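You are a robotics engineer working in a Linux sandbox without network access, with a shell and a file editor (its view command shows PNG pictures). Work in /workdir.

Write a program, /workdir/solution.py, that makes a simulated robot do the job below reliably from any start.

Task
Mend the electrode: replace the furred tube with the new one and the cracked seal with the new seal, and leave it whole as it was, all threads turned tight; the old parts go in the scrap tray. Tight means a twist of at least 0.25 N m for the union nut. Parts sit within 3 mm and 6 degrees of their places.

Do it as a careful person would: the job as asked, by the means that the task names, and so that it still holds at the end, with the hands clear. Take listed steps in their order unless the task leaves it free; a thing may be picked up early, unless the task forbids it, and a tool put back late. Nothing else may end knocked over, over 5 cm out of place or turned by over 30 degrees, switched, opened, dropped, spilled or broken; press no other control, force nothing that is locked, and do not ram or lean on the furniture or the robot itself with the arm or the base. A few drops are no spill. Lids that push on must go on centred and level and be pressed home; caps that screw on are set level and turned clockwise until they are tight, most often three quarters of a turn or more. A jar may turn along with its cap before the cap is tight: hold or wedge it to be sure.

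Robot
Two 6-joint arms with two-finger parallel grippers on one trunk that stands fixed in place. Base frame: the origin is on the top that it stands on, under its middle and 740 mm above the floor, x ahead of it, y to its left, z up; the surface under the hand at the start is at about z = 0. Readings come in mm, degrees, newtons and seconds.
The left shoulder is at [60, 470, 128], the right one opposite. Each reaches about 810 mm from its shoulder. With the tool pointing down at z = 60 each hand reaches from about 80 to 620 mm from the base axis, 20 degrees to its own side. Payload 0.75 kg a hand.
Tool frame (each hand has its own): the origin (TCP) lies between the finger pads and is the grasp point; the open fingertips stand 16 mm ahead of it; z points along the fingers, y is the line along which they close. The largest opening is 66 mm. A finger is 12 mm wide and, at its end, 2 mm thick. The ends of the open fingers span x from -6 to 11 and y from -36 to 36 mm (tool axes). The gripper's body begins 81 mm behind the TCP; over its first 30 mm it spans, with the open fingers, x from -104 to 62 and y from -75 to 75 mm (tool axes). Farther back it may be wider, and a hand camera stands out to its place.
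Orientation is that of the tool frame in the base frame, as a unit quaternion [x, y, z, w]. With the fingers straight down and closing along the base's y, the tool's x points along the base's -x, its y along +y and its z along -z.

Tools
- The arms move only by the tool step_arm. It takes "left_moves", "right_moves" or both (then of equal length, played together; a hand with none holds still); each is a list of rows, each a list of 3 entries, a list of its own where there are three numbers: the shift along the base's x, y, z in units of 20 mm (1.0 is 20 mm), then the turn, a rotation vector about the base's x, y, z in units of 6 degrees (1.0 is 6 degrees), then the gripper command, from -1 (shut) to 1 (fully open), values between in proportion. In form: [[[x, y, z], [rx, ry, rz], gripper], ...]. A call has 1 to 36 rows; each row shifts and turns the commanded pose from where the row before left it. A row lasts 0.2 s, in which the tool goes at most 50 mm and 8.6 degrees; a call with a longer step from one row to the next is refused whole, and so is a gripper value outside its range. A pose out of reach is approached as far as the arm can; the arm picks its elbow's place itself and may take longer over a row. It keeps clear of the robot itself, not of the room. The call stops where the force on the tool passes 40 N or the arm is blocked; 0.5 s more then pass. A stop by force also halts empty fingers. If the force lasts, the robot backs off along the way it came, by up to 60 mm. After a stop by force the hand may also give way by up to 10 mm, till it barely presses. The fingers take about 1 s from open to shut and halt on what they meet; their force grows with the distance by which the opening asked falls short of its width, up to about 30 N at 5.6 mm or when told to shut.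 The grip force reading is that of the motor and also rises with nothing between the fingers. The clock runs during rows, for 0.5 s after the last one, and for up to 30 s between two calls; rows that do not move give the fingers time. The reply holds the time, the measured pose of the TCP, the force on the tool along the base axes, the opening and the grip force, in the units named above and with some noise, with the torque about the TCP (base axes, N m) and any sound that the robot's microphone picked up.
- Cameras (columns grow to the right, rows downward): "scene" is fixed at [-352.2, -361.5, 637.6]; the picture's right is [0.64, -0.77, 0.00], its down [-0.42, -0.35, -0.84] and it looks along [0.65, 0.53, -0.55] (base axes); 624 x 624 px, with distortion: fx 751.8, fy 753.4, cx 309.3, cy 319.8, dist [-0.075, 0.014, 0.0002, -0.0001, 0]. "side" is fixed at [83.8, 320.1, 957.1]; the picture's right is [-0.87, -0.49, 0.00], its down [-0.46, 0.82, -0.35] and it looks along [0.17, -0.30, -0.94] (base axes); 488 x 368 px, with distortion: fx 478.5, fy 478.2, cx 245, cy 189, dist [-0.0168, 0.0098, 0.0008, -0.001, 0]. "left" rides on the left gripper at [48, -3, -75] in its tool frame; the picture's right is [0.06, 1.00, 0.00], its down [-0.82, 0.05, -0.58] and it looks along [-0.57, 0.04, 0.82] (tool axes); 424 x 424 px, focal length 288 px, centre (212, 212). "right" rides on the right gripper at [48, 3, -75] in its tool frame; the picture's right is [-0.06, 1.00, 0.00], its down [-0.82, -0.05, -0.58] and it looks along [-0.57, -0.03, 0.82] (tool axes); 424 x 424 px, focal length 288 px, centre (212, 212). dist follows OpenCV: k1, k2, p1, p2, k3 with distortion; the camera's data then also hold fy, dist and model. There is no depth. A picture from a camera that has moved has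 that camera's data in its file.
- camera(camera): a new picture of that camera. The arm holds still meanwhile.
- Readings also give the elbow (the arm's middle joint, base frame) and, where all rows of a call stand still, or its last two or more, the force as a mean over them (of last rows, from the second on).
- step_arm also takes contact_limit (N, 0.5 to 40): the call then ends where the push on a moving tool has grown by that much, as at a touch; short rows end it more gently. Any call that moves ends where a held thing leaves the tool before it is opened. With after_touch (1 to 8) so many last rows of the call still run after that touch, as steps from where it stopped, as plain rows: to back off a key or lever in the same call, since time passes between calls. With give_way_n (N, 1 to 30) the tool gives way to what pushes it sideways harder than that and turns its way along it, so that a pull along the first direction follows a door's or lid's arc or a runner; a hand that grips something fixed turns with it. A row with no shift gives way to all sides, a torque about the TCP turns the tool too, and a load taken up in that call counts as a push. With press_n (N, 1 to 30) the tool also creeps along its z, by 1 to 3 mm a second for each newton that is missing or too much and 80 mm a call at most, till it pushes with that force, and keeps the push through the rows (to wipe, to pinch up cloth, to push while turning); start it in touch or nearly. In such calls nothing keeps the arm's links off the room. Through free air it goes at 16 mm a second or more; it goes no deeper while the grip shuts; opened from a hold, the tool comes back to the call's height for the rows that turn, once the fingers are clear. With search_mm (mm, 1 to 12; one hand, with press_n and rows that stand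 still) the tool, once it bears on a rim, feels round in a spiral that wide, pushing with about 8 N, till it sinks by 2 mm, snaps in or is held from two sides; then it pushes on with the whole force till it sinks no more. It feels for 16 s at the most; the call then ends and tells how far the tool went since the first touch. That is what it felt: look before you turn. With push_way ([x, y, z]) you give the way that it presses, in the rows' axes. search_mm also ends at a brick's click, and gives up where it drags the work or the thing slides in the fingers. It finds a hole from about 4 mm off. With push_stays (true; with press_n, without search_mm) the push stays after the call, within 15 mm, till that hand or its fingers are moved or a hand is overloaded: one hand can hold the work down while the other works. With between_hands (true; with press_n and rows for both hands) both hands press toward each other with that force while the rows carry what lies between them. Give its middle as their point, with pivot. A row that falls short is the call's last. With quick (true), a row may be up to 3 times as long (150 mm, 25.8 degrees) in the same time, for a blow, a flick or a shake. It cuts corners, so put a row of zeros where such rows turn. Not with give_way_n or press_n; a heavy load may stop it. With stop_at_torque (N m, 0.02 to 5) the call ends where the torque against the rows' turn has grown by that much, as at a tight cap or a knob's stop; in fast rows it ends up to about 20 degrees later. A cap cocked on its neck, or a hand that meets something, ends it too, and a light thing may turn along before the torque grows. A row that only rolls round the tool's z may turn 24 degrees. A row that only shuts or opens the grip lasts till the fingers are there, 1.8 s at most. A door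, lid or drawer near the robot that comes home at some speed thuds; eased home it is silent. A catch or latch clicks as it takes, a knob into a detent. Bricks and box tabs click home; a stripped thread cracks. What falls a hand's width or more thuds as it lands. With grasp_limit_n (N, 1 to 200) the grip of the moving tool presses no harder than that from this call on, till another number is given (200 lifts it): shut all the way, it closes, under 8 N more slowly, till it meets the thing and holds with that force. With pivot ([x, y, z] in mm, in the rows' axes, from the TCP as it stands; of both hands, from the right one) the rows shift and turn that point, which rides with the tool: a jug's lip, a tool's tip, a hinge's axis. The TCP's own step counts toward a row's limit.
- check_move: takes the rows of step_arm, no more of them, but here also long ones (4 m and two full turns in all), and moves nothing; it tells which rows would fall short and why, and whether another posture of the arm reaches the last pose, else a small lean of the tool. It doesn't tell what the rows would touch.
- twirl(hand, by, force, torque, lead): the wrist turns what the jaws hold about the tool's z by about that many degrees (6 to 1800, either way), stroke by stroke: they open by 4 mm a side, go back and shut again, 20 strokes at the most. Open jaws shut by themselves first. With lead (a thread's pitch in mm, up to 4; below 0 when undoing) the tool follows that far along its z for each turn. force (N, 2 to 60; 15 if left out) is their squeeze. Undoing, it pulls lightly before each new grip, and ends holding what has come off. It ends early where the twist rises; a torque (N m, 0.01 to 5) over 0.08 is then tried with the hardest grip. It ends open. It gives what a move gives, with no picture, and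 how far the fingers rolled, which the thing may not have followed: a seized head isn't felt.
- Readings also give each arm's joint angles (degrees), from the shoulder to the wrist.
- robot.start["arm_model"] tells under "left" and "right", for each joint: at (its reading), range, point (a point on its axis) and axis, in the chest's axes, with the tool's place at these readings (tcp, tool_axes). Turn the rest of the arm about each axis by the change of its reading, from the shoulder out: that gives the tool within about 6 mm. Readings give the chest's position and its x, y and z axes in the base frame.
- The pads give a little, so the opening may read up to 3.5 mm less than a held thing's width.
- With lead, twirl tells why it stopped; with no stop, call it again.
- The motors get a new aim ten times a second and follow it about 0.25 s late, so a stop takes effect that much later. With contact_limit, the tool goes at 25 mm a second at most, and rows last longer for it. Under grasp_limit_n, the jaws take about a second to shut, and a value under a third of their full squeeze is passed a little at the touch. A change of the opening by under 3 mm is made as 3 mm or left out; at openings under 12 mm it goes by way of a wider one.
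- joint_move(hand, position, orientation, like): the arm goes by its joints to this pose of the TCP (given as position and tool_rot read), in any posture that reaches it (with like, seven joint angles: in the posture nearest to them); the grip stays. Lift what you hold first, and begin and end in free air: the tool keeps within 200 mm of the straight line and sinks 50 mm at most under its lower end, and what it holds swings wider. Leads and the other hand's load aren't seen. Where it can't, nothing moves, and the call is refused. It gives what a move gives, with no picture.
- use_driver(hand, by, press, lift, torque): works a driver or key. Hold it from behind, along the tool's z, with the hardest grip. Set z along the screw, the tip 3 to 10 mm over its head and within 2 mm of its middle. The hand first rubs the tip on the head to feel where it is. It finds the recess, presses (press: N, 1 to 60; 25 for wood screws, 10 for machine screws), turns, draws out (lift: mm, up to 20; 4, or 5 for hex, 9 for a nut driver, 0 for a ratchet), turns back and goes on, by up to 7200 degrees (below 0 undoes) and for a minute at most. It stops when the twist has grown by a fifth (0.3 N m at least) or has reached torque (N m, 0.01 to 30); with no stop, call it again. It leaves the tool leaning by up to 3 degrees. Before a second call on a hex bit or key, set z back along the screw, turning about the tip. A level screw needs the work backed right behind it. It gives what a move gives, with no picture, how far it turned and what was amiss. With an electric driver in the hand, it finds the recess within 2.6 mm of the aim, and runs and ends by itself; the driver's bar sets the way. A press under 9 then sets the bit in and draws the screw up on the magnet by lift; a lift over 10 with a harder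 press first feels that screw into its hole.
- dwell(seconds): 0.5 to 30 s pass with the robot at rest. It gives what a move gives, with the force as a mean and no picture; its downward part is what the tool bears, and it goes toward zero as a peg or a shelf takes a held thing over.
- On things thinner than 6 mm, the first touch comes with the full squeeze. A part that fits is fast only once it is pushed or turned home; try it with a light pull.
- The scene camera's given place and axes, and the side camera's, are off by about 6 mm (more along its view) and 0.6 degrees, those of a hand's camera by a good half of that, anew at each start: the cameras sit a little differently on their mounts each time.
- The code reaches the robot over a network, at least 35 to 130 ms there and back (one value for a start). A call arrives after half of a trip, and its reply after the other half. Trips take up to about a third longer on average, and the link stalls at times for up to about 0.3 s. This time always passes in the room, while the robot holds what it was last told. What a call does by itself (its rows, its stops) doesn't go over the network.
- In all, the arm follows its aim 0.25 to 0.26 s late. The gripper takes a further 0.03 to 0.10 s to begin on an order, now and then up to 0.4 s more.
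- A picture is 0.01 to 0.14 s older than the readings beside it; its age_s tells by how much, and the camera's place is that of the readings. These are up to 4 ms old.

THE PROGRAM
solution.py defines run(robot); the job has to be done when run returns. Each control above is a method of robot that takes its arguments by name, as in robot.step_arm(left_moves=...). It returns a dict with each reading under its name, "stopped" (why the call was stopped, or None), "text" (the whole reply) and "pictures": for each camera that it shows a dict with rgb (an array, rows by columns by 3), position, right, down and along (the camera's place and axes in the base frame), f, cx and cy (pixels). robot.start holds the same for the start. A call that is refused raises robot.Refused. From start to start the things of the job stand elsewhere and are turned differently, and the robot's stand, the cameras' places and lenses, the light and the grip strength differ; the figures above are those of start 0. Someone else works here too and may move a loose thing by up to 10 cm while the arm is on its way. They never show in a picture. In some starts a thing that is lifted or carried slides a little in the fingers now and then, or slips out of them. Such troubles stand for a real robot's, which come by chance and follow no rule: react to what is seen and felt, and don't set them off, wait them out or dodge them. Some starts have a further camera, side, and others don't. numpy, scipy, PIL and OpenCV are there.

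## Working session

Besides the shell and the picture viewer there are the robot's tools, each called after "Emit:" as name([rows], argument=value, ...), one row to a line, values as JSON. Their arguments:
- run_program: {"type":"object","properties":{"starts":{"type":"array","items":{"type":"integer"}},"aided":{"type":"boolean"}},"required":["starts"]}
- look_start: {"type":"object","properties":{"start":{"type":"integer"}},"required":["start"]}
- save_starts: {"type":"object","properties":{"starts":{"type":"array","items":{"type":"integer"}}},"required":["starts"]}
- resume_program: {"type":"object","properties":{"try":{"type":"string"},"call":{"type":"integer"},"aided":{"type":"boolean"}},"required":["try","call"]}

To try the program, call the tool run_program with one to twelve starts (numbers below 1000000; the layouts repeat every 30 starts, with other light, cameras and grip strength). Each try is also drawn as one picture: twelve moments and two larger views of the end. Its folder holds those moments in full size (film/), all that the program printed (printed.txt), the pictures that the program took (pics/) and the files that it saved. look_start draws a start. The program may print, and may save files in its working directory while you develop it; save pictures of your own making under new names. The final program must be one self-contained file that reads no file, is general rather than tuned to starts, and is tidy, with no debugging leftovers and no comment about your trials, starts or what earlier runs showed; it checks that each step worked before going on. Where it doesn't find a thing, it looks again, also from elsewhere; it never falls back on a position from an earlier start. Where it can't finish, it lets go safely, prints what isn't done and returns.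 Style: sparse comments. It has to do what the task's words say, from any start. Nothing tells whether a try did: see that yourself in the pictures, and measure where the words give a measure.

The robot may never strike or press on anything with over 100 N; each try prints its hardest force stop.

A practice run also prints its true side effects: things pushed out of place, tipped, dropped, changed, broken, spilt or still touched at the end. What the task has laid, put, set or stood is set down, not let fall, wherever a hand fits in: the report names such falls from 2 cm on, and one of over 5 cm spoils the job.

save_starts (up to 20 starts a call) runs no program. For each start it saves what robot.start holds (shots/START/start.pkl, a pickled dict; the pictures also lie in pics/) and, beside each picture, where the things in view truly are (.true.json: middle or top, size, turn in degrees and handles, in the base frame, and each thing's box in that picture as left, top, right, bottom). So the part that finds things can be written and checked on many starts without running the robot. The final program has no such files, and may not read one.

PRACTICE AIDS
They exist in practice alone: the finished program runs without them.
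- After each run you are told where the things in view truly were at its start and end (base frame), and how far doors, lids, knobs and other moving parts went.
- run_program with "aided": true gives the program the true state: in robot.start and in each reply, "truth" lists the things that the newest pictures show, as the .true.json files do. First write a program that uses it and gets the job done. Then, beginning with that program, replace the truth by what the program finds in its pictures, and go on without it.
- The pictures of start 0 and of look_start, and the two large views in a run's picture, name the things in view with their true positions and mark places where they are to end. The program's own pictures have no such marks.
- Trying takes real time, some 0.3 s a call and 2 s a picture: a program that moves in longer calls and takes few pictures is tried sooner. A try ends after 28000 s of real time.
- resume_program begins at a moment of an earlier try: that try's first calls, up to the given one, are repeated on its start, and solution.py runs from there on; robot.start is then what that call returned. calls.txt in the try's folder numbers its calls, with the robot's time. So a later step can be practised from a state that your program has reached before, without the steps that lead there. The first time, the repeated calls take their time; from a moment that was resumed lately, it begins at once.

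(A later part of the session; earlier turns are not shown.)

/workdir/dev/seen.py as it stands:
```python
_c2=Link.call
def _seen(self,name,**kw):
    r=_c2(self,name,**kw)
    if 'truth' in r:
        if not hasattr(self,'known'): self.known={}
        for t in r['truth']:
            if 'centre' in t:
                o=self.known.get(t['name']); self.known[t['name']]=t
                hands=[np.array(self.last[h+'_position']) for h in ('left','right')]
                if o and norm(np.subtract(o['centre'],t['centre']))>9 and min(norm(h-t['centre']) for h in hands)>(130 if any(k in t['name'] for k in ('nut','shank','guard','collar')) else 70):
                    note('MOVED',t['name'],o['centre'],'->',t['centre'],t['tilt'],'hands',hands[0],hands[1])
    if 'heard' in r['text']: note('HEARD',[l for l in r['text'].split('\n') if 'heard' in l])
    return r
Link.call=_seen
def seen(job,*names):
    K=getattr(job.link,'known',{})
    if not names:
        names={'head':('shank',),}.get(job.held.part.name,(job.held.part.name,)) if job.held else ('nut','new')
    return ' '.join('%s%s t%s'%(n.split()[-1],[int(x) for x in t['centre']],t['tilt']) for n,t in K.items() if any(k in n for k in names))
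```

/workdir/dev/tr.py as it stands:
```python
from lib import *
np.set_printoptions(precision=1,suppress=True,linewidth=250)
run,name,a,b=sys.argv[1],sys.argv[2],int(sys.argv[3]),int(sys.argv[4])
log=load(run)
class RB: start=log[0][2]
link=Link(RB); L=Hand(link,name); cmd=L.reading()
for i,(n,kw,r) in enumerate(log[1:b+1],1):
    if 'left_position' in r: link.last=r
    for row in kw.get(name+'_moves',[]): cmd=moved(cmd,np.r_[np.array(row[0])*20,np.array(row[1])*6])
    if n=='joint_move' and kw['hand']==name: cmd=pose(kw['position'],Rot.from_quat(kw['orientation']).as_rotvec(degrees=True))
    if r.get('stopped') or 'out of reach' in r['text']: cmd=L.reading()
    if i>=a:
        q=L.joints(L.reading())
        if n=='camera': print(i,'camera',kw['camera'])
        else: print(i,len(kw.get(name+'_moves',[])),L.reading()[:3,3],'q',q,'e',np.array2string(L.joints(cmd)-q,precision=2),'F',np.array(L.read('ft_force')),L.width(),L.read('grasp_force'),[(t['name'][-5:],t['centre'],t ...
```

```bash
cd /workdir; cat src/e_hand.py src/f_grasp.py
```

```text
# ---------------------------------------------------------------- an arm with its hand and camera

JOINTS = [0, 1, 3, 4, 5, 6]
OPEN = 66.0
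# A fully open finger's outline as its camera sees it, and the rest of its bulk (tool frame).
FINGER = np.array([[13.8, 47.8, -13.3], [8.4, 33.2, 16.3], [-1.6, 32.9, 15.5], [-20.2, 38.0, -36.7]])
FINGER_ROOT = np.array([[16, 53, -22], [20, 110, -30], [10, 110, -60], [-30, 38, -60], [14, 33, -40]])
# How much error (mm squared) a move of each joint is expected to leave.
JOINT_COST = np.array([0.08, 0.8, 0.25, 0.03, 0.05, 0.02])
# How far (degrees) a joint's command leads it at rest, and how much more it takes to move it.
BIAS, FRICTION = np.array([0, -0.8, -0.5, 0, -0.1, 0]), np.array([0.25, 1.0, 0.5, 0.18, 0.3, 0.15])
BODY = np.array(list(itertools.product(np.linspace(-104, 70, 12), np.linspace(-75, 75, 11), (-81, -110))))


class Hand:
    """Poses given to and taken from a hand are true ones: its readings, corrected by what its camera saw."""

    def __init__(self, link, name):
        self.link, self.name = link, name
        start = link.last
        model, chest = start['arm_model'][name], np.array(start['chest position'])
        self.zero = np.array(model['at'])[JOINTS]
        self.range = np.array(model['range'])[JOINTS]
        self.points = np.array(model['point'])[JOINTS] + chest
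        self.axes = unit(np.array(model['axis'])[JOINTS])
        self.home = pose(np.array(model['tcp']) + chest,
                         Rot.from_matrix(np.array(model['tool_axes']).T).as_rotvec(degrees=True))
        self.shoulder = self.points[1]
        self.span = norm(self.points[2] - self.points[1]) + norm(self.points[4] - self.points[2])
        self.wrist = apply(inv(self.home), self.points[4])
        self.command, self.command_known = self.reading(), False
        self.grip = OPEN
        self.bias, self.friction, self.way = BIAS, FRICTION, np.zeros(6)
        self.error = np.zeros(6)
        self.mount = inv(self.reading()) @ View(start['pictures'][name]).T

    def read(self, key):
        return self.link.last[f'{self.name}_{key}']

    def reading(self):
        return pose(self.read('position'), Rot.from_quat(self.read('tool_rot')).as_rotvec(degrees=True))

    def pose(self):
        return moved(self.reading(), self.error)

    def width(self):
        return self.read('grip_width')

    def forward(self, q):
        T, axes, points = np.eye(4), [], []
        for axis, point, angle in zip(self.axes, self.points, q - self.zero):
            axes.append(T[:3, :3] @ axis)
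            points.append(apply(T, point))
            turn = pose(rv=axis * angle)
            turn[:3, 3] = point - turn[:3, :3] @ point
            T = T @ turn
        T = T @ self.home
        return T, np.vstack([np.radians(np.cross(axes, T[:3, 3] - np.array(points))).T, np.array(axes).T])

    def joints(self, T, q=None):
        q = np.array(self.read('joint angles'))[JOINTS] if q is None else q
        for _ in range(25):
            now, J = self.forward(q)
            step = gap(now, T)
            if np.abs(step).max() < 0.005:
                break
            q = q + np.clip(np.linalg.solve(J.T @ J + 1e-4 * np.eye(6), J.T @ step), -15, 15)
        return q

    def spare_reach(self, T):
        return self.span - norm(apply(T, self.wrist) - self.shoulder)

    def ease(self, T):
        """How far the arm is from being stretched out or folded up."""
        return min(self.spare_reach(T), 420 - self.spare_reach(T))

    def within_reach(self, T):
        """The pose, leant outward as far as it takes to reach it."""
        axis = np.cross(toward(self.outward(T[:3, 3])), UP)
        for more in range(45):
            leant = moved(T, np.r_[0, 0, 0, axis * more])
            if self.spare_reach(leant) > 16:
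                return leant
        raise Trouble('a place is out of reach')

    def bulk(self, T, opening):
        """Points on the fingers and the body, for the tool at T."""
        fingers = [(x, side * (opening / 2 + y), z) for side in (-1, 1) for z in (16, 8, 0, -15, -35, -60)
                   for x in np.linspace(-2 + 0.35 * (z - 16), 9 - 0.15 * (z - 16), 6) for y in (0, 2 - 0.45 * (z - 16))]
        return apply(T, np.vstack([fingers, BODY]))

    def outward(self, p):
        return bearing(np.asarray(p)[:2] - self.shoulder[:2])

    def send(self, aims, still=0, **options):
        """Plays the commanded poses as rows; tells whether a limit that was asked for ended the call."""
        rows, grip = [], float(np.clip(2 * self.grip / OPEN - 1, -1, 1))
        for aim in aims:
            step = gap(self.command, aim)
            parts = int(max(norm(step[:3]) / 45, norm(step[3:]) / 8.2)) + 1
            rows += [[(step[:3] / parts / 20).tolist(), (step[3:] / parts / 6).tolist(), grip]] * parts
            self.command = aim
        return self.play(rows + [[[0, 0, 0], [0, 0, 0], grip]] * still, **options)

    def twist(self):
        return self.read('joint angles')[6]

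    def roll(self, twist, rate=22.0, **options):
        """Turns the last joint alone to this angle, which grows anticlockwise as seen from above."""
        angle = self.twist() - twist
        n, grip = int(abs(angle) / rate) + 1, float(np.clip(2 * self.grip / OPEN - 1, -1, 1))
        row = [[0, 0, 0], (self.command[:3, 2] * angle / n / 6).tolist(), grip]
        self.command = self.command @ pose(rv=(0, 0, angle))
        return self.play([row] * n, **options)

    def jump(self, goal):
        """A move by the joints in free air; after it the commanded pose is known exactly."""
        q = self.joints(self.within_reach(moved(goal, -self.error)))
        aim = self.aim(q, 0)
        reply = self.link.call('joint_move', hand=self.name, position=aim[:3, 3].tolist(),
                               orientation=Rot.from_matrix(aim[:3, :3]).as_quat().tolist(), like=np.insert(q, 2, 0).tolist())
        self.command, self.command_known = (self.reading(), False) if reply['stopped'] else (aim, True)
        if reply['stopped']:
            raise Trouble(reply['stopped'])

    def play(self, rows, **options):
        for i in range(0, len(rows), 36):
            reply = self.link.call('step_arm', **{f'{self.name}_moves': rows[i:i + 36]}, **options)
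            stopped, short = reply['stopped'], 'out of reach' in reply['text']
            if stopped or short or 'press_n' in options:
                left = norm(gap(self.reading(), self.command)[:3])
                self.command, self.command_known = self.reading(), False
                asked = {'stop_at_torque', 'search_mm'} & set(options)
                if stopped and ('limit at' in stopped or 'left the tool' in stopped or not asked):
                    raise Trouble(stopped)
                if short and left > 20:
                    raise Trouble('a place is out of reach')
                return bool(stopped)
        return False

    def aim(self, q, way):
        """The command that brings the joints to q when they get there moving the given ways."""
        return self.forward(q + self.bias + self.friction * way)[0]

    def glide(self, *goals, speed=22.0, **options):
        """Straight lines through the goals, at speed mm a row."""
        now = self.reading()
        q, aims = self.joints(now), []
        for goal in goals:
            step = gap(now, self.within_reach(moved(goal, -self.error)))
            n = int(max(norm(step[:3]) / speed, norm(step[3:]) / 6.5)) + 1
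            for k in range(1, n + 1):
                last, q = q, self.joints(moved(now, step * k / n), q)
                self.way = np.tanh((q - last) * n / 0.3)
                aims.append(self.aim(q, self.way))
            now = moved(now, step)
        return self.send(aims, **options)

    def miss(self, goal, point):
        """Where a point of the tool, and the tool's attitude, fall short of the goal."""
        return gap(self.pose() @ pose(point), goal @ pose(point))

    def settle(self, goal, point=(0, 0, 0), across=0.6, height=1.5, tries=10):
        """Small moves in free air, against the joints' friction, until the tool's point is at the goal."""
        scale = np.array([1, 1, across / height, 0.7, 0.7, 0.25])
        for _ in range(tries):
            miss = self.miss(goal, point)
            if norm(miss[:2]) < across and abs(miss[2]) < height and norm(miss[3:5]) < 1.2:
                return True
            q = self.joints(self.reading())
            T, J = self.forward(q)
            J[:3] += np.radians(np.cross(J[3:].T, T[:3, :3] @ np.array(point, float))).T
            step = self.fewest_joints(J * scale[:, None], miss * scale)
            way = np.sign(step)
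            self.send([self.aim(q + step, way)])
            short = np.clip(q + step - self.joints(self.reading()), -0.6, 0.6) * np.abs(way)
            turned = way * self.way < 0
            self.friction = np.clip(self.friction + 0.15 * short * way * turned, 0.4 * FRICTION, 2 * FRICTION)
            self.bias = np.clip(self.bias + short * np.where(turned, 0.3, 0.5), BIAS - 1.2 * FRICTION, BIAS + FRICTION)
            self.way = np.where(way != 0, way, self.way)
        return False

    @staticmethod
    def fewest_joints(J, miss):
        best, least = np.zeros(6), np.inf
        for used in map(np.array, itertools.product((False, True), repeat=6)):
            if used.any():
                step = np.zeros(6)
                step[used] = np.linalg.solve(J[:, used].T @ J[:, used] + 0.01 * np.eye(used.sum()), J[:, used].T @ miss)
                cost = norm(miss - J @ step) ** 2 + JOINT_COST[used].sum()
                if cost < least:
                    best, least = step, cost
        return best

    def relax(self):
        """Takes the wind-up out of the arm, so that it stays where it is."""
        self.send([self.aim(self.joints(self.reading()), 0)])

    def set_grip(self, width, force=200):
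        self.grip = width
        self.send([], still=3, grasp_limit_n=force)

    def look(self):
        view = View(self.link.call('camera', camera=self.name)['pictures'][self.name])
        view.reading, view.given = self.reading(), view.T
        view.T = self.pose() @ self.mount
        blind = np.zeros(view.blind.shape, np.uint8)
        for side in (-1, 1):
            bulk = apply(inv(self.mount), self.finger(np.vstack([FINGER, FINGER_ROOT]), side))
            cv2.fillConvexPoly(blind, cv2.convexHull(view.pixels(bulk).astype(np.int32)), 1)
        view.blind = cv2.dilate(blind, np.ones((9, 9))) > 0
        return view

    def finger(self, points, side):
        return (points + [0, (self.width() - OPEN) / 2, 0]) * [1, side, 1]

    def calibrate(self):
        """Finds the camera's true place on the hand from the outline of the open fingers."""
        view = self.look()
        given = inv(view.given) @ view.reading
        view.blind[:] = False
        points, tangents = [], []
        for side, (i, n) in itertools.product((-1, 1), ((0, 16), (1, 8), (2, 22))):
            a, b = self.finger(FINGER[i:i + 2], side)
            points.append(a + np.linspace(0.1, 0.9, n)[:, None] * (b - a))
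            tangents.append(np.tile(unit(b - a) * -side, (n, 1)))
        points, tangents = np.vstack(points), np.vstack(tangents)

        def edges_at(T):
            P, D = apply(T, points), tangents @ T[:3, :3].T
            keep = view.shows(P)
            return P[keep], view.normals(P[keep], D[keep]), np.tile(unit(np.ones(3)), (keep.sum(), 1))

        fits = [view.fit(pose((0, 0, along)) @ given, edges_at, (4, 4, 6, 0.25, 0.25, 0.25), reach=24)
                for along in (0, -4, 4, -8, 8, -12, 12)]
        T, share, _ = max(fits, key=lambda f: round(f[1], 1))
        if share > 0.6:
            self.mount = inv(T)
        return share > 0.6

    def correct(self, view, T):
        """Takes T as the true pose of the camera that took the picture."""
        view.T = T
        self.error = gap(view.reading, T @ inv(self.mount))


class Link:
    def __init__(self, robot):
        self.robot, self.last, self.sounds = robot, robot.start, []

    def call(self, name, **arguments):
        try:
            reply = getattr(self.robot, name)(**arguments)
        except self.robot.Refused as refusal:
            raise Trouble(f'{name} was refused: {refusal}')
        if 'left_position' in reply:
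            self.last = reply
        self.sounds += [line for line in reply['text'].splitlines() if line.startswith('heard')]
        return reply

    def heard(self, sound):
        """Whether the sound came since it was last asked for."""
        before, self.sounds = self.sounds, [line for line in self.sounds if sound not in line]
        return len(before) > len(self.sounds)


# ---------------------------------------------------------------- places and grasps

MIDDLE = np.zeros(2)


class Site:
    """A fixture, and the loose things that are known to sit on it."""

    def __init__(self, name, solids):
        self.name, self.fixed, self.loose = name, solids, {}
        self.T, self.errors = None, {}

    def model(self, without=None):
        return self.fixed + [s for part, group in self.loose.items() if part is not without for s in group]

    def solids(self):
        return placed(self.model(), self.T)

    def put(self, part, z, xy=MIDDLE, play=0):
        T = pose((*xy, z))
        self.loose[part] = hiding(part.solids, T, play) if play else placed(part.solids, T)

    def at(self, z, xy=MIDDLE):
        return apply(self.T, (*xy, z))

    def middle(self):
        return apply(self.T, self.fixed[0].T[:3, 3])


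class Part:
    """A round thing that is gripped at this height over its foot, give or take the margin, at this depth along the fingers."""

    def __init__(self, name, solids, width, force, height, depth, margin):
        self.name, self.solids, self.width, self.force = name, solids, width, force
        self.height, self.pad, self.margin = height, np.array([3.4, 0, depth]), margin


class Grasp:
    """G is the part's pose in the tool's frame."""

    def __init__(self, hand, part, tilt):
        self.hand, self.part, self.tilt = hand, part, tilt
        self.G = inv(tool_pose((0, 0, part.height), 0, tilt) @ pose(-part.pad))

    def tool(self, foot, heading=None, axis=UP):
        """The tool's pose for the part standing with its foot here."""
        return standing(foot, self.hand.outward(foot) if heading is None else heading, axis) @ inv(self.G)

    def pose(self):
        return self.hand.pose() @ self.G

    def foot(self):
        return self.pose()[:3, 3]

    def holds(self):
        return self.hand.grip == 0 and abs(self.hand.width() - self.part.width) < 3.5

    def check(self):
        if not self.holds():
            raise Trouble(f'the {self.part.name} is not in the fingers')

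    def refit(self, view, others):
        """Finds how the part lies in the fingers; tells whether it was seen there."""
        C, pad, fits = inv(self.hand.mount), pose(self.part.pad), []
        view = view.showing(self.part.solids)
        for slide, swing in itertools.product((0, 3, -3, 7), (0, 5, -5, 11, -11)):
            G = pad @ pose(rv=(0, swing, 0)) @ inv(pad) @ self.G @ pose((0, 0, -slide))
            fits.append(view.fit_solids(C @ G, self.part.solids, others, (3, 1, 3, 1.5, 5, 0.5), frame=C @ pad, step=1.2))
            if fits[-1][1] > 0.85:
                break
        T, share, _ = max(fits, key=lambda f: f[1] * (1.07 if f is fits[0] else 1))
        note('held', len(fits), share, gap(self.G, self.hand.mount @ T))
        if share > 0.45:
            G = self.hand.mount @ T
            self.G = G @ pose(rv=(0, 0, bearing(G[1, :3]) - 90))
        return share > 0.45
```

```bash
cd /workdir/dev; python tr.py ../runs/034_start161 right 194 224 holder "new tube" 2>&1 | cut -c1-420 || true; python tr.py 034_start161 right 194 224 holder "new tube" 2>&1 | cut -c1-420
```

```text
194 camera right
195 2 [159.6  10.9 120.4] q [78.8 26.7 72.7 -1.3 78.6  1.8] e [ 0.14 -0.28 -0.86 -0.2   0.35  0.06] F [ -3.  -15.8  -3.8] 7.9 12.2 [(' tube', [160.0, 1.0, 105.0], 0), ('older', [160.0, 0.0, 43.0], 0)]  
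196 2 [158.5  10.1 114.1] q [78.9 26.6 74.  -1.3 77.1  1.8] e [ 0.11 -2.34 -0.12 -0.16  0.02  0.28] F [ 3.3 16.2  1.8] 7.9 13.6 [(' tube', [159.0, 0.0, 98.0], 0), ('older', [160.0, 0.0, 43.0], 0)]  
197 2 [158.5  10.  109.6] q [78.9 26.7 74.8 -1.3 76.1  1.9] e [-0.01 -1.25 -0.09 -0.17 -0.05  0.14] F [0.7 8.9 3.6] 7.9 13.2 [(' tube', [159.0, 0.0, 94.0], 0), ('older', [160.0, 0.0, 43.0], 0)]  
198 2 [158.9   9.9 106.8] q [78.9 26.7 75.4 -1.3 75.4  2. ] e [ 0.01 -0.59 -0.04 -0.19 -0.1   0.  ] F [-0.2  0.7  3.5] 7.9 13.3 [(' tube', [160.0, 0.0, 91.0], 0), ('older', [160.0, 0.0, 43.0], 0)]  
199 2 [158.8  10.  103.3] q [78.9 26.7 76.1 -1.4 74.5  2.1] e [ 0.02 -0.22 -0.35 -0.12  0.38 -0.1 ] F [1.2 1.1 5.2] 7.9 13.2 [(' tube', [160.0, 0.0, 88.0], 0), ('older', [160.0, 0.0, 43.0], 0)]  
200 2 [159.    9.7 101. ] q [78.9 26.7 76.4 -1.4 74.1  2.1] e [ 0.02  0.01 -0.2  -0.1   0.33 -0.09] F [0.2 0.5 8.8] 7.9 13.0 [(' tube', [160.0, 0.0, 85.0], 0), ('older', [160.0, 0.0, 43.0], 0)]  
201 2 [159.    9.6 100.8] q [78.8 26.7 76.6 -1.3 73.9  2. ] e [ 0.12  0.15 -0.   -0.2   0.08 -0.01] F [ 2.4  8.3 16.5] 7.9 12.9 [(' tube', [160.0, 0.0, 85.0], 0), ('older', [160.0, 0.0, 43.0], 0)]  
202 2 [159.   10.  100.8] q [78.9 26.6 76.8 -1.3 73.6  2.1] e [ 0.15  0.5   0.22 -0.17 -0.15 -0.02] F [ 1.7  6.8 18.7] 7.9 13.8 [(' tube', [160.0, 0.0, 85.0], 1), ('older', [160.0, 0.0, 43.0], 0)]  
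203 5 [158.9  10.2 121.1] q [78.9 26.5 72.8 -1.3 78.6  2.2] e [ 0.02 -2.32 -1.59 -0.12  1.01 -0.33] F [ 0.9  0.6 -7. ] 7.9 13.5 [(' tube', [159.0, 0.0, 106.0], 1), ('older', [160.0, 0.0, 43.0], 0)]  
204 camera right
205 1 [159.2  11.6 125.9] q [78.9 26.5 72.  -1.4 79.3  2.2] e [-0.03 -1.01 -1.11 -0.07  0.54 -0.18] F [-1.2 -2.1 -1.4] 7.9 13.3 [(' tube', [160.0, 2.0, 110.0], 1), ('older', [160.0, 0.0, 43.0], 0)]  
206 1 [159.2  11.  124.8] q [78.9 26.5 72.2 -1.4 79.2  2.2] e [ 0.   -1.07 -0.77 -0.12  0.7  -0.16] F [2.  9.6 3. ] 7.9 13.2 [(' tube', [160.0, 1.0, 109.0], 1), ('older', [160.0, 0.0, 43.0], 0)]  
207 camera right
208 2 [157.8   8.6 118.5] q [79.  26.5 73.3 -1.4 78.5  2.2] e [ 0.19 -2.3  -0.01 -0.37 -0.19 -0.02] F [ 3.5 15.9  1.7] 7.9 12.8 [(' tube', [158.0, -2.0, 103.0], 1), ('older', [160.0, 0.0, 43.0], 0)]  
209 2 [158.6  10.6 113. ] q [79.  27.  73.7 -1.6 77.4  2.2] e [-0.01 -0.13 -0.46 -0.22  0.16 -0.05] F [-1.1 -3.   3.1] 7.9 13.4 [(' tube', [159.0, 1.0, 97.0], 1), ('older', [160.0, 0.0, 43.0], 0)]  
210 2 [158.7  11.1 109.9] q [79.1 27.1 74.1 -1.7 76.8  2.3] e [-0.08 -0.25 -0.06 -0.1  -0.14 -0.11] F [0.6 0.4 6. ] 7.9 13.5 [(' tube', [159.0, 1.0, 94.0], 1), ('older', [160.0, 0.0, 43.0], 0)]  
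211 2 [158.7  11.  107. ] q [79.  27.2 74.6 -1.6 76.2  2.3] e [-0.08 -0.34 -0.1  -0.16 -0.06 -0.07] F [0.  1.4 5.3] 7.9 13.0 [(' tube', [159.0, 1.0, 92.0], 1), ('older', [160.0, 0.0, 43.0], 0)]  
212 2 [158.8  10.9 103.3] q [79.  27.4 74.9 -1.5 75.7  2.2] e [-0.04 -0.26 -0.12 -0.27 -0.05  0.02] F [0.4 1.5 5.3] 7.9 12.9 [(' tube', [159.0, 1.0, 88.0], 1), ('older', [160.0, 0.0, 43.0], 0)]  
213 2 [158.6  11.  101.4] q [79.  27.5 75.2 -1.5 75.4  2.2] e [-0.05 -0.26  0.12 -0.3  -0.36  0.03] F [ 0.   2.3 10.4] 7.9 12.8 [(' tube', [159.0, 1.0, 86.0], 1), ('older', [160.0, 0.0, 43.0], 0)]  
214 2 [158.6  11.2 101.4] q [79.  27.4 75.3 -1.5 75.1  2.2] e [-0.12 -0.12  0.22 -0.31 -0.46  0.1 ] F [ 0.4  9.1 16. ] 7.9 12.9 [(' tube', [159.0, 1.0, 86.0], 1), ('older', [160.0, 0.0, 43.0], 0)]  
215 2 [158.6  11.5 101.4] q [79.  27.1 75.9 -1.5 74.3  2.2] e [-0.2   0.55 -0.01 -0.28 -0.02  0.1 ] F [ 0.6  6.4 19.5] 7.9 13.1 [(' tube', [159.0, 2.0, 86.0], 1), ('older', [160.0, 1.0, 43.0], 0)]  
216 3 [158.    8.8  96. ] q [79.3 24.9 80.6 -2.3 69.   3.5] e [-0.47  2.71 -4.76  0.46  5.35 -1.18] F [  0.5 -22.6   9.9] 7.9 12.6 [(' tube', [159.0, 0.0, 83.0], 2), ('older', [160.0, 1.0, 43.0], 1)]  ['the right tool went since the first touch: [-0.8, -2.9, -5.9]']
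217 1 [158.    8.8  96. ] q [79.3 25.  80.5 -2.2 69.1  3.4] e [-0.44  1.63 -5.31  0.25  5.44 -1.28] F [ -1.4 -19.7  -0.2] 7.9 13.7 [(' tube', [159.0, 0.0, 83.0], 2), ('older', [159.0, 1.0, 43.0], 1)]  
218 3 [158.4   9.2  96.3] q [79.2 25.  80.3 -2.2 69.2  3.4] e [-0.41  1.56 -5.13  0.24  5.34 -1.24] F [ -0.8 -16.7   1.4] 9.1 0.1 [(' tube', [160.0, 2.0, 83.0], 2), ('older', [159.0, 1.0, 43.0], 2)]  
219 3 [158.    9.1  96.1] q [79.3 25.1 80.3 -2.3 69.2  3.5] e [-0.49  1.53 -5.13  0.34  5.28 -1.35] F [ -0.3 -19.6  -1. ] 9.1 0.1 [(' tube', [160.0, 3.0, 83.0], 2), ('older', [159.0, 1.0, 43.0], 2)]  
220 6 [150.9  11.4 127.8] q [80.  25.2 73.8 -1.6 77.6  3.4] e [-1.11 -1.31 -6.4  -0.27  6.18 -1.62] F [ -1.4  -2.9 -18.3] 10.1 0.1 [(' tube', [152.0, 5.0, 114.0], 4), ('older', [154.0, 2.0, 74.0], 4)]  
221 camera right
222 2 [150.5  12.3 130. ] q [80.  25.1 73.5 -1.7 77.7  3.3] e [-1.2  -1.23 -6.11 -0.2   6.06 -1.56] F [  0.8   1.  -15.3] 10.3 0.1 [(' tube', [152.0, 5.0, 116.0], 3), ('older', [153.0, 4.0, 76.0], 3)]  
223 1 [145.6  13.6 123.8] q [80.5 25.9 73.4 -1.2 77.7  3.2] e [-0.89  1.21 -5.7  -0.17  5.66 -1.18] F [ -1.3 -17.1  -6.4] 10.3 0.0 [(' tube', [147.0, 6.0, 110.0], 3), ('older', [148.0, 4.0, 70.0], 3)]  
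224 3 [145.3  15.9 123.7] q [80.6 26.1 73.2 -1.3 77.3  3.4] e [-1.    1.03 -5.46 -0.1   6.   -1.3 ] F [-0.5 -8.7 -4.7] 10.6 0.0 [(' tube', [147.0, 9.0, 110.0], 3), ('older', [148.0, 7.0, 70.0], 3)]  
194 camera right
195 2 [159.6  10.9 120.4] q [78.8 26.7 72.7 -1.3 78.6  1.8] e [ 0.14 -0.28 -0.86 -0.2   0.35  0.06] F [ -3.  -15.8  -3.8] 7.9 12.2 [(' tube', [160.0, 1.0, 105.0], 0), ('older', [160.0, 0.0, 43.0], 0)]  
196 2 [158.5  10.1 114.1] q [78.9 26.6 74.  -1.3 77.1  1.8] e [ 0.11 -2.34 -0.12 -0.16  0.02  0.28] F [ 3.3 16.2  1.8] 7.9 13.6 [(' tube', [159.0, 0.0, 98.0], 0), ('older', [160.0, 0.0, 43.0], 0)]  
197 2 [158.5  10.  109.6] q [78.9 26.7 74.8 -1.3 76.1  1.9] e [-0.01 -1.25 -0.09 -0.17 -0.05  0.14] F [0.7 8.9 3.6] 7.9 13.2 [(' tube', [159.0, 0.0, 94.0], 0), ('older', [160.0, 0.0, 43.0], 0)]  
198 2 [158.9   9.9 106.8] q [78.9 26.7 75.4 -1.3 75.4  2. ] e [ 0.01 -0.59 -0.04 -0.19 -0.1   0.  ] F [-0.2  0.7  3.5] 7.9 13.3 [(' tube', [160.0, 0.0, 91.0], 0), ('older', [160.0, 0.0, 43.0], 0)]  
199 2 [158.8  10.  103.3] q [78.9 26.7 76.1 -1.4 74.5  2.1] e [ 0.02 -0.22 -0.35 -0.12  0.38 -0.1 ] F [1.2 1.1 5.2] 7.9 13.2 [(' tube', [160.0, 0.0, 88.0], 0), ('older', [160.0, 0.0, 43.0], 0)]  
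200 2 [159.    9.7 101. ] q [78.9 26.7 76.4 -1.4 74.1  2.1] e [ 0.02  0.01 -0.2  -0.1   0.33 -0.09] F [0.2 0.5 8.8] 7.9 13.0 [(' tube', [160.0, 0.0, 85.0], 0), ('older', [160.0, 0.0, 43.0], 0)]  
201 2 [159.    9.6 100.8] q [78.8 26.7 76.6 -1.3 73.9  2. ] e [ 0.12  0.15 -0.   -0.2   0.08 -0.01] F [ 2.4  8.3 16.5] 7.9 12.9 [(' tube', [160.0, 0.0, 85.0], 0), ('older', [160.0, 0.0, 43.0], 0)]  
202 2 [159.   10.  100.8] q [78.9 26.6 76.8 -1.3 73.6  2.1] e [ 0.15  0.5   0.22 -0.17 -0.15 -0.02] F [ 1.7  6.8 18.7] 7.9 13.8 [(' tube', [160.0, 0.0, 85.0], 1), ('older', [160.0, 0.0, 43.0], 0)]  
203 5 [158.9  10.2 121.1] q [78.9 26.5 72.8 -1.3 78.6  2.2] e [ 0.02 -2.32 -1.59 -0.12  1.01 -0.33] F [ 0.9  0.6 -7. ] 7.9 13.5 [(' tube', [159.0, 0.0, 106.0], 1), ('older', [160.0, 0.0, 43.0], 0)]  
204 camera right
205 1 [159.2  11.6 125.9] q [78.9 26.5 72.  -1.4 79.3  2.2] e [-0.03 -1.01 -1.11 -0.07  0.54 -0.18] F [-1.2 -2.1 -1.4] 7.9 13.3 [(' tube', [160.0, 2.0, 110.0], 1), ('older', [160.0, 0.0, 43.0], 0)]  
206 1 [159.2  11.  124.8] q [78.9 26.5 72.2 -1.4 79.2  2.2] e [ 0.   -1.07 -0.77 -0.12  0.7  -0.16] F [2.  9.6 3. ] 7.9 13.2 [(' tube', [160.0, 1.0, 109.0], 1), ('older', [160.0, 0.0, 43.0], 0)]  
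207 camera right
208 2 [157.8   8.6 118.5] q [79.  26.5 73.3 -1.4 78.5  2.2] e [ 0.19 -2.3  -0.01 -0.37 -0.19 -0.02] F [ 3.5 15.9  1.7] 7.9 12.8 [(' tube', [158.0, -2.0, 103.0], 1), ('older', [160.0, 0.0, 43.0], 0)]  
209 2 [158.6  10.6 113. ] q [79.  27.  73.7 -1.6 77.4  2.2] e [-0.01 -0.13 -0.46 -0.22  0.16 -0.05] F [-1.1 -3.   3.1] 7.9 13.4 [(' tube', [159.0, 1.0, 97.0], 1), ('older', [160.0, 0.0, 43.0], 0)]  
210 2 [158.7  11.1 109.9] q [79.1 27.1 74.1 -1.7 76.8  2.3] e [-0.08 -0.25 -0.06 -0.1  -0.14 -0.11] F [0.6 0.4 6. ] 7.9 13.5 [(' tube', [159.0, 1.0, 94.0], 1), ('older', [160.0, 0.0, 43.0], 0)]  
211 2 [158.7  11.  107. ] q [79.  27.2 74.6 -1.6 76.2  2.3] e [-0.08 -0.34 -0.1  -0.16 -0.06 -0.07] F [0.  1.4 5.3] 7.9 13.0 [(' tube', [159.0, 1.0, 92.0], 1), ('older', [160.0, 0.0, 43.0], 0)]  
212 2 [158.8  10.9 103.3] q [79.  27.4 74.9 -1.5 75.7  2.2] e [-0.04 -0.26 -0.12 -0.27 -0.05  0.02] F [0.4 1.5 5.3] 7.9 12.9 [(' tube', [159.0, 1.0, 88.0], 1), ('older', [160.0, 0.0, 43.0], 0)]  
213 2 [158.6  11.  101.4] q [79.  27.5 75.2 -1.5 75.4  2.2] e [-0.05 -0.26  0.12 -0.3  -0.36  0.03] F [ 0.   2.3 10.4] 7.9 12.8 [(' tube', [159.0, 1.0, 86.0], 1), ('older', [160.0, 0.0, 43.0], 0)]  
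214 2 [158.6  11.2 101.4] q [79.  27.4 75.3 -1.5 75.1  2.2] e [-0.12 -0.12  0.22 -0.31 -0.46  0.1 ] F [ 0.4  9.1 16. ] 7.9 12.9 [(' tube', [159.0, 1.0, 86.0], 1), ('older', [160.0, 0.0, 43.0], 0)]  
215 2 [158.6  11.5 101.4] q [79.  27.1 75.9 -1.5 74.3  2.2] e [-0.2   0.55 -0.01 -0.28 -0.02  0.1 ] F [ 0.6  6.4 19.5] 7.9 13.1 [(' tube', [159.0, 2.0, 86.0], 1), ('older', [160.0, 1.0, 43.0], 0)]  
216 3 [158.    8.8  96. ] q [79.3 24.9 80.6 -2.3 69.   3.5] e [-0.47  2.71 -4.76  0.46  5.35 -1.18] F [  0.5 -22.6   9.9] 7.9 12.6 [(' tube', [159.0, 0.0, 83.0], 2), ('older', [160.0, 1.0, 43.0], 1)]  ['the right tool went since the first touch: [-0.8, -2.9, -5.9]']
217 1 [158.    8.8  96. ] q [79.3 25.  80.5 -2.2 69.1  3.4] e [-0.44  1.63 -5.31  0.25  5.44 -1.28] F [ -1.4 -19.7  -0.2] 7.9 13.7 [(' tube', [159.0, 0.0, 83.0], 2), ('older', [159.0, 1.0, 43.0], 1)]  
218 3 [158.4   9.2  96.3] q [79.2 25.  80.3 -2.2 69.2  3.4] e [-0.41  1.56 -5.13  0.24  5.34 -1.24] F [ -0.8 -16.7   1.4] 9.1 0.1 [(' tube', [160.0, 2.0, 83.0], 2), ('older', [159.0, 1.0, 43.0], 2)]  
219 3 [158.    9.1  96.1] q [79.3 25.1 80.3 -2.3 69.2  3.5] e [-0.49  1.53 -5.13  0.34  5.28 -1.35] F [ -0.3 -19.6  -1. ] 9.1 0.1 [(' tube', [160.0, 3.0, 83.0], 2), ('older', [159.0, 1.0, 43.0], 2)]  
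220 6 [150.9  11.4 127.8] q [80.  25.2 73.8 -1.6 77.6  3.4] e [-1.11 -1.31 -6.4  -0.27  6.18 -1.62] F [ -1.4  -2.9 -18.3] 10.1 0.1 [(' tube', [152.0, 5.0, 114.0], 4), ('older', [154.0, 2.0, 74.0], 4)]  
221 camera right
222 2 [150.5  12.3 130. ] q [80.  25.1 73.5 -1.7 77.7  3.3] e [-1.2  -1.23 -6.11 -0.2   6.06 -1.56] F [  0.8   1.  -15.3] 10.3 0.1 [(' tube', [152.0, 5.0, 116.0], 3), ('older', [153.0, 4.0, 76.0], 3)]  
223 1 [145.6  13.6 123.8] q [80.5 25.9 73.4 -1.2 77.7  3.2] e [-0.89  1.21 -5.7  -0.17  5.66 -1.18] F [ -1.3 -17.1  -6.4] 10.3 0.0 [(' tube', [147.0, 6.0, 110.0], 3), ('older', [148.0, 4.0, 70.0], 3)]  
224 3 [145.3  15.9 123.7] q [80.6 26.1 73.2 -1.3 77.3  3.4] e [-1.    1.03 -5.46 -0.1   6.   -1.3 ] F [-0.5 -8.7 -4.7] 10.6 0.0 [(' tube', [147.0, 9.0, 110.0], 3), ('older', [148.0, 7.0, 70.0], 3)]  
```

```bash
cd /workdir; ls runs/034_start161/ | tr '\n' ' ' | cut -c1-2500; cat mont.py; cat mk.sh; cat dev/e13.py
```

```text
calls.txt film film.png fit_0006_001.jpg fit_0006_002.jpg fit_0006_003.jpg fit_0006_004.jpg fit_0006_005.jpg fit_0006_006.jpg fit_0006_007.jpg fit_0006_008.jpg fit_0006_009.jpg fit_0006_010.jpg fit_0006_011.jpg fit_0006_012.jpg fit_0006_013.jpg fit_0006_014.jpg fit_0006_015.jpg fit_0006_016.jpg fit_0006_017.jpg fit_0006_018.jpg fit_0006_019.jpg fit_0006_020.jpg fit_0006_021.jpg fit_0006_022.jpg fit_0006_023.jpg fit_0006_024.jpg fit_0008_025.jpg fit_0008_026.jpg fit_0008_027.jpg fit_0008_028.jpg fit_0008_029.jpg fit_0008_030.jpg fit_0008_031.jpg fit_0008_032.jpg fit_0008_033.jpg fit_0008_034.jpg fit_0008_035.jpg fit_0008_036.jpg fit_0008_037.jpg fit_0008_038.jpg fit_0008_039.jpg fit_0008_040.jpg fit_0008_041.jpg fit_0008_042.jpg fit_0008_043.jpg fit_0008_044.jpg fit_0008_045.jpg fit_0008_046.jpg fit_0008_047.jpg fit_0008_048.jpg fit_0008_049.jpg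 fit_0008_050.jpg fit_0008_051.jpg fit_0008_052.jpg fit_0008_053.jpg fit_0008_054.jpg fit_0011_055.jpg fit_0011_056.jpg fit_0014_057.jpg fit_0014_058.jpg fit_0014_059.jpg fit_0014_060.jpg fit_0014_061.jpg fit_0014_062.jpg fit_0014_063.jpg fit_0014_064.jpg fit_0014_065.jpg fit_0014_066.jpg fit_0014_067.jpg fit_0014_068.jpg fit_0014_069.jpg fit_0014_070.jpg fit_0014_071.jpg fit_0014_072.jpg fit_0014_073.jpg fit_0014_074.jpg fit_0014_075.jpg fit_0014_076.jpg fit_0014_077.jpg fit_0014_078.jpg fit_0014_079.jpg fit_0014_080.jpg fit_0014_081.jpg fit_0014_082.jpg fit_0014_083.jpg fit_0014_084.jpg fit_0014_085.jpg fit_0014_086.jpg fit_0016_087.jpg fit_0016_088.jpg fit_0018_089.jpg fit_0018_090.jpg fit_0056_091.jpg fit_0056_092.jpg fit_0056_093.jpg fit_0056_094.jpg fit_0056_095.jpg fit_0056_096.jpg fit_0056_097.jpg fit_0056_098.jpg fit_0056_099.jpg fit_0060_100.jpg fit_0063_101.jpg fit_0063_102.jpg fit_0063_103.jpg fit_0063_104.jpg fit_0063_105.jpg fit_0063_106.jpg fit_0063_107.jpg fit_0063_108.jpg fit_0065_109.jpg fit_0076_110.jpg fit_0076_111.jpg fit_0078_112.jpg fit_0078_113.jpg fit_0080_114.jpg fit_0080_115.jpg fit_0091_116.jpg fit_0091_117.jpg fit_0091_118.jpg fit_0091_119.jpg fit_0091_120.jpg fit_0095_121.jpg fit_0095_122.jpg fit_0095_123.jpg fit_0095_124.jpg fit_0095_125.jpg fit_0097_126.jpg fit_0097_127.jpg fit_0099_128.jpg fit_0099_129.jpg fit_0108_130.jpg fit_0108_131.jpg fit_0108_132.jpg fit_0108_133.jpg fit_0108_134.jpg fit_0108_135.jpg fit_0121_136.jpg fit_0121_137.jpg fit_0121_138.jpg fit_0121_139.jpg fit_0121_140.jpg fit_0121_141.jpg fit_0124_142.jpg fit_0124_143.jpg fit_0126_144.jpg fit_0126_145.jpg fit_0136_14
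import sys
from PIL import Image, ImageDraw
def mont(files,out,cols=3,size=None,crop=None):
    ims=[Image.open(f).convert('RGB') for f in files]
    if crop: ims=[i.crop(crop) for i in ims]
    if size: ims=[i.resize((size,int(size*i.size[1]/i.size[0])),Image.LANCZOS) for i in ims]
    w=max(i.size[0] for i in ims);h=max(i.size[1] for i in ims)
    cols=min(cols,len(ims))
    W=Image.new('RGB',(w*cols,h*((len(ims)+cols-1)//cols)))
    for k,i in enumerate(ims):
        ImageDraw.Draw(i).text((3,3),files[k].split('/')[-1],fill=(255,255,0))
        W.paste(i,((k%cols)*w,(k//cols)*h))
    W.save(out)
if __name__=='__main__':
    mont(sys.argv[3:],'v/m.png',int(sys.argv[1]),int(sys.argv[2]) or None)
#!/bin/bash
cd /workdir; cat src/[a-h]_*.py dev/dbg.py dev/seen.py "$@" > solution.py
run=wrapped(run)
```

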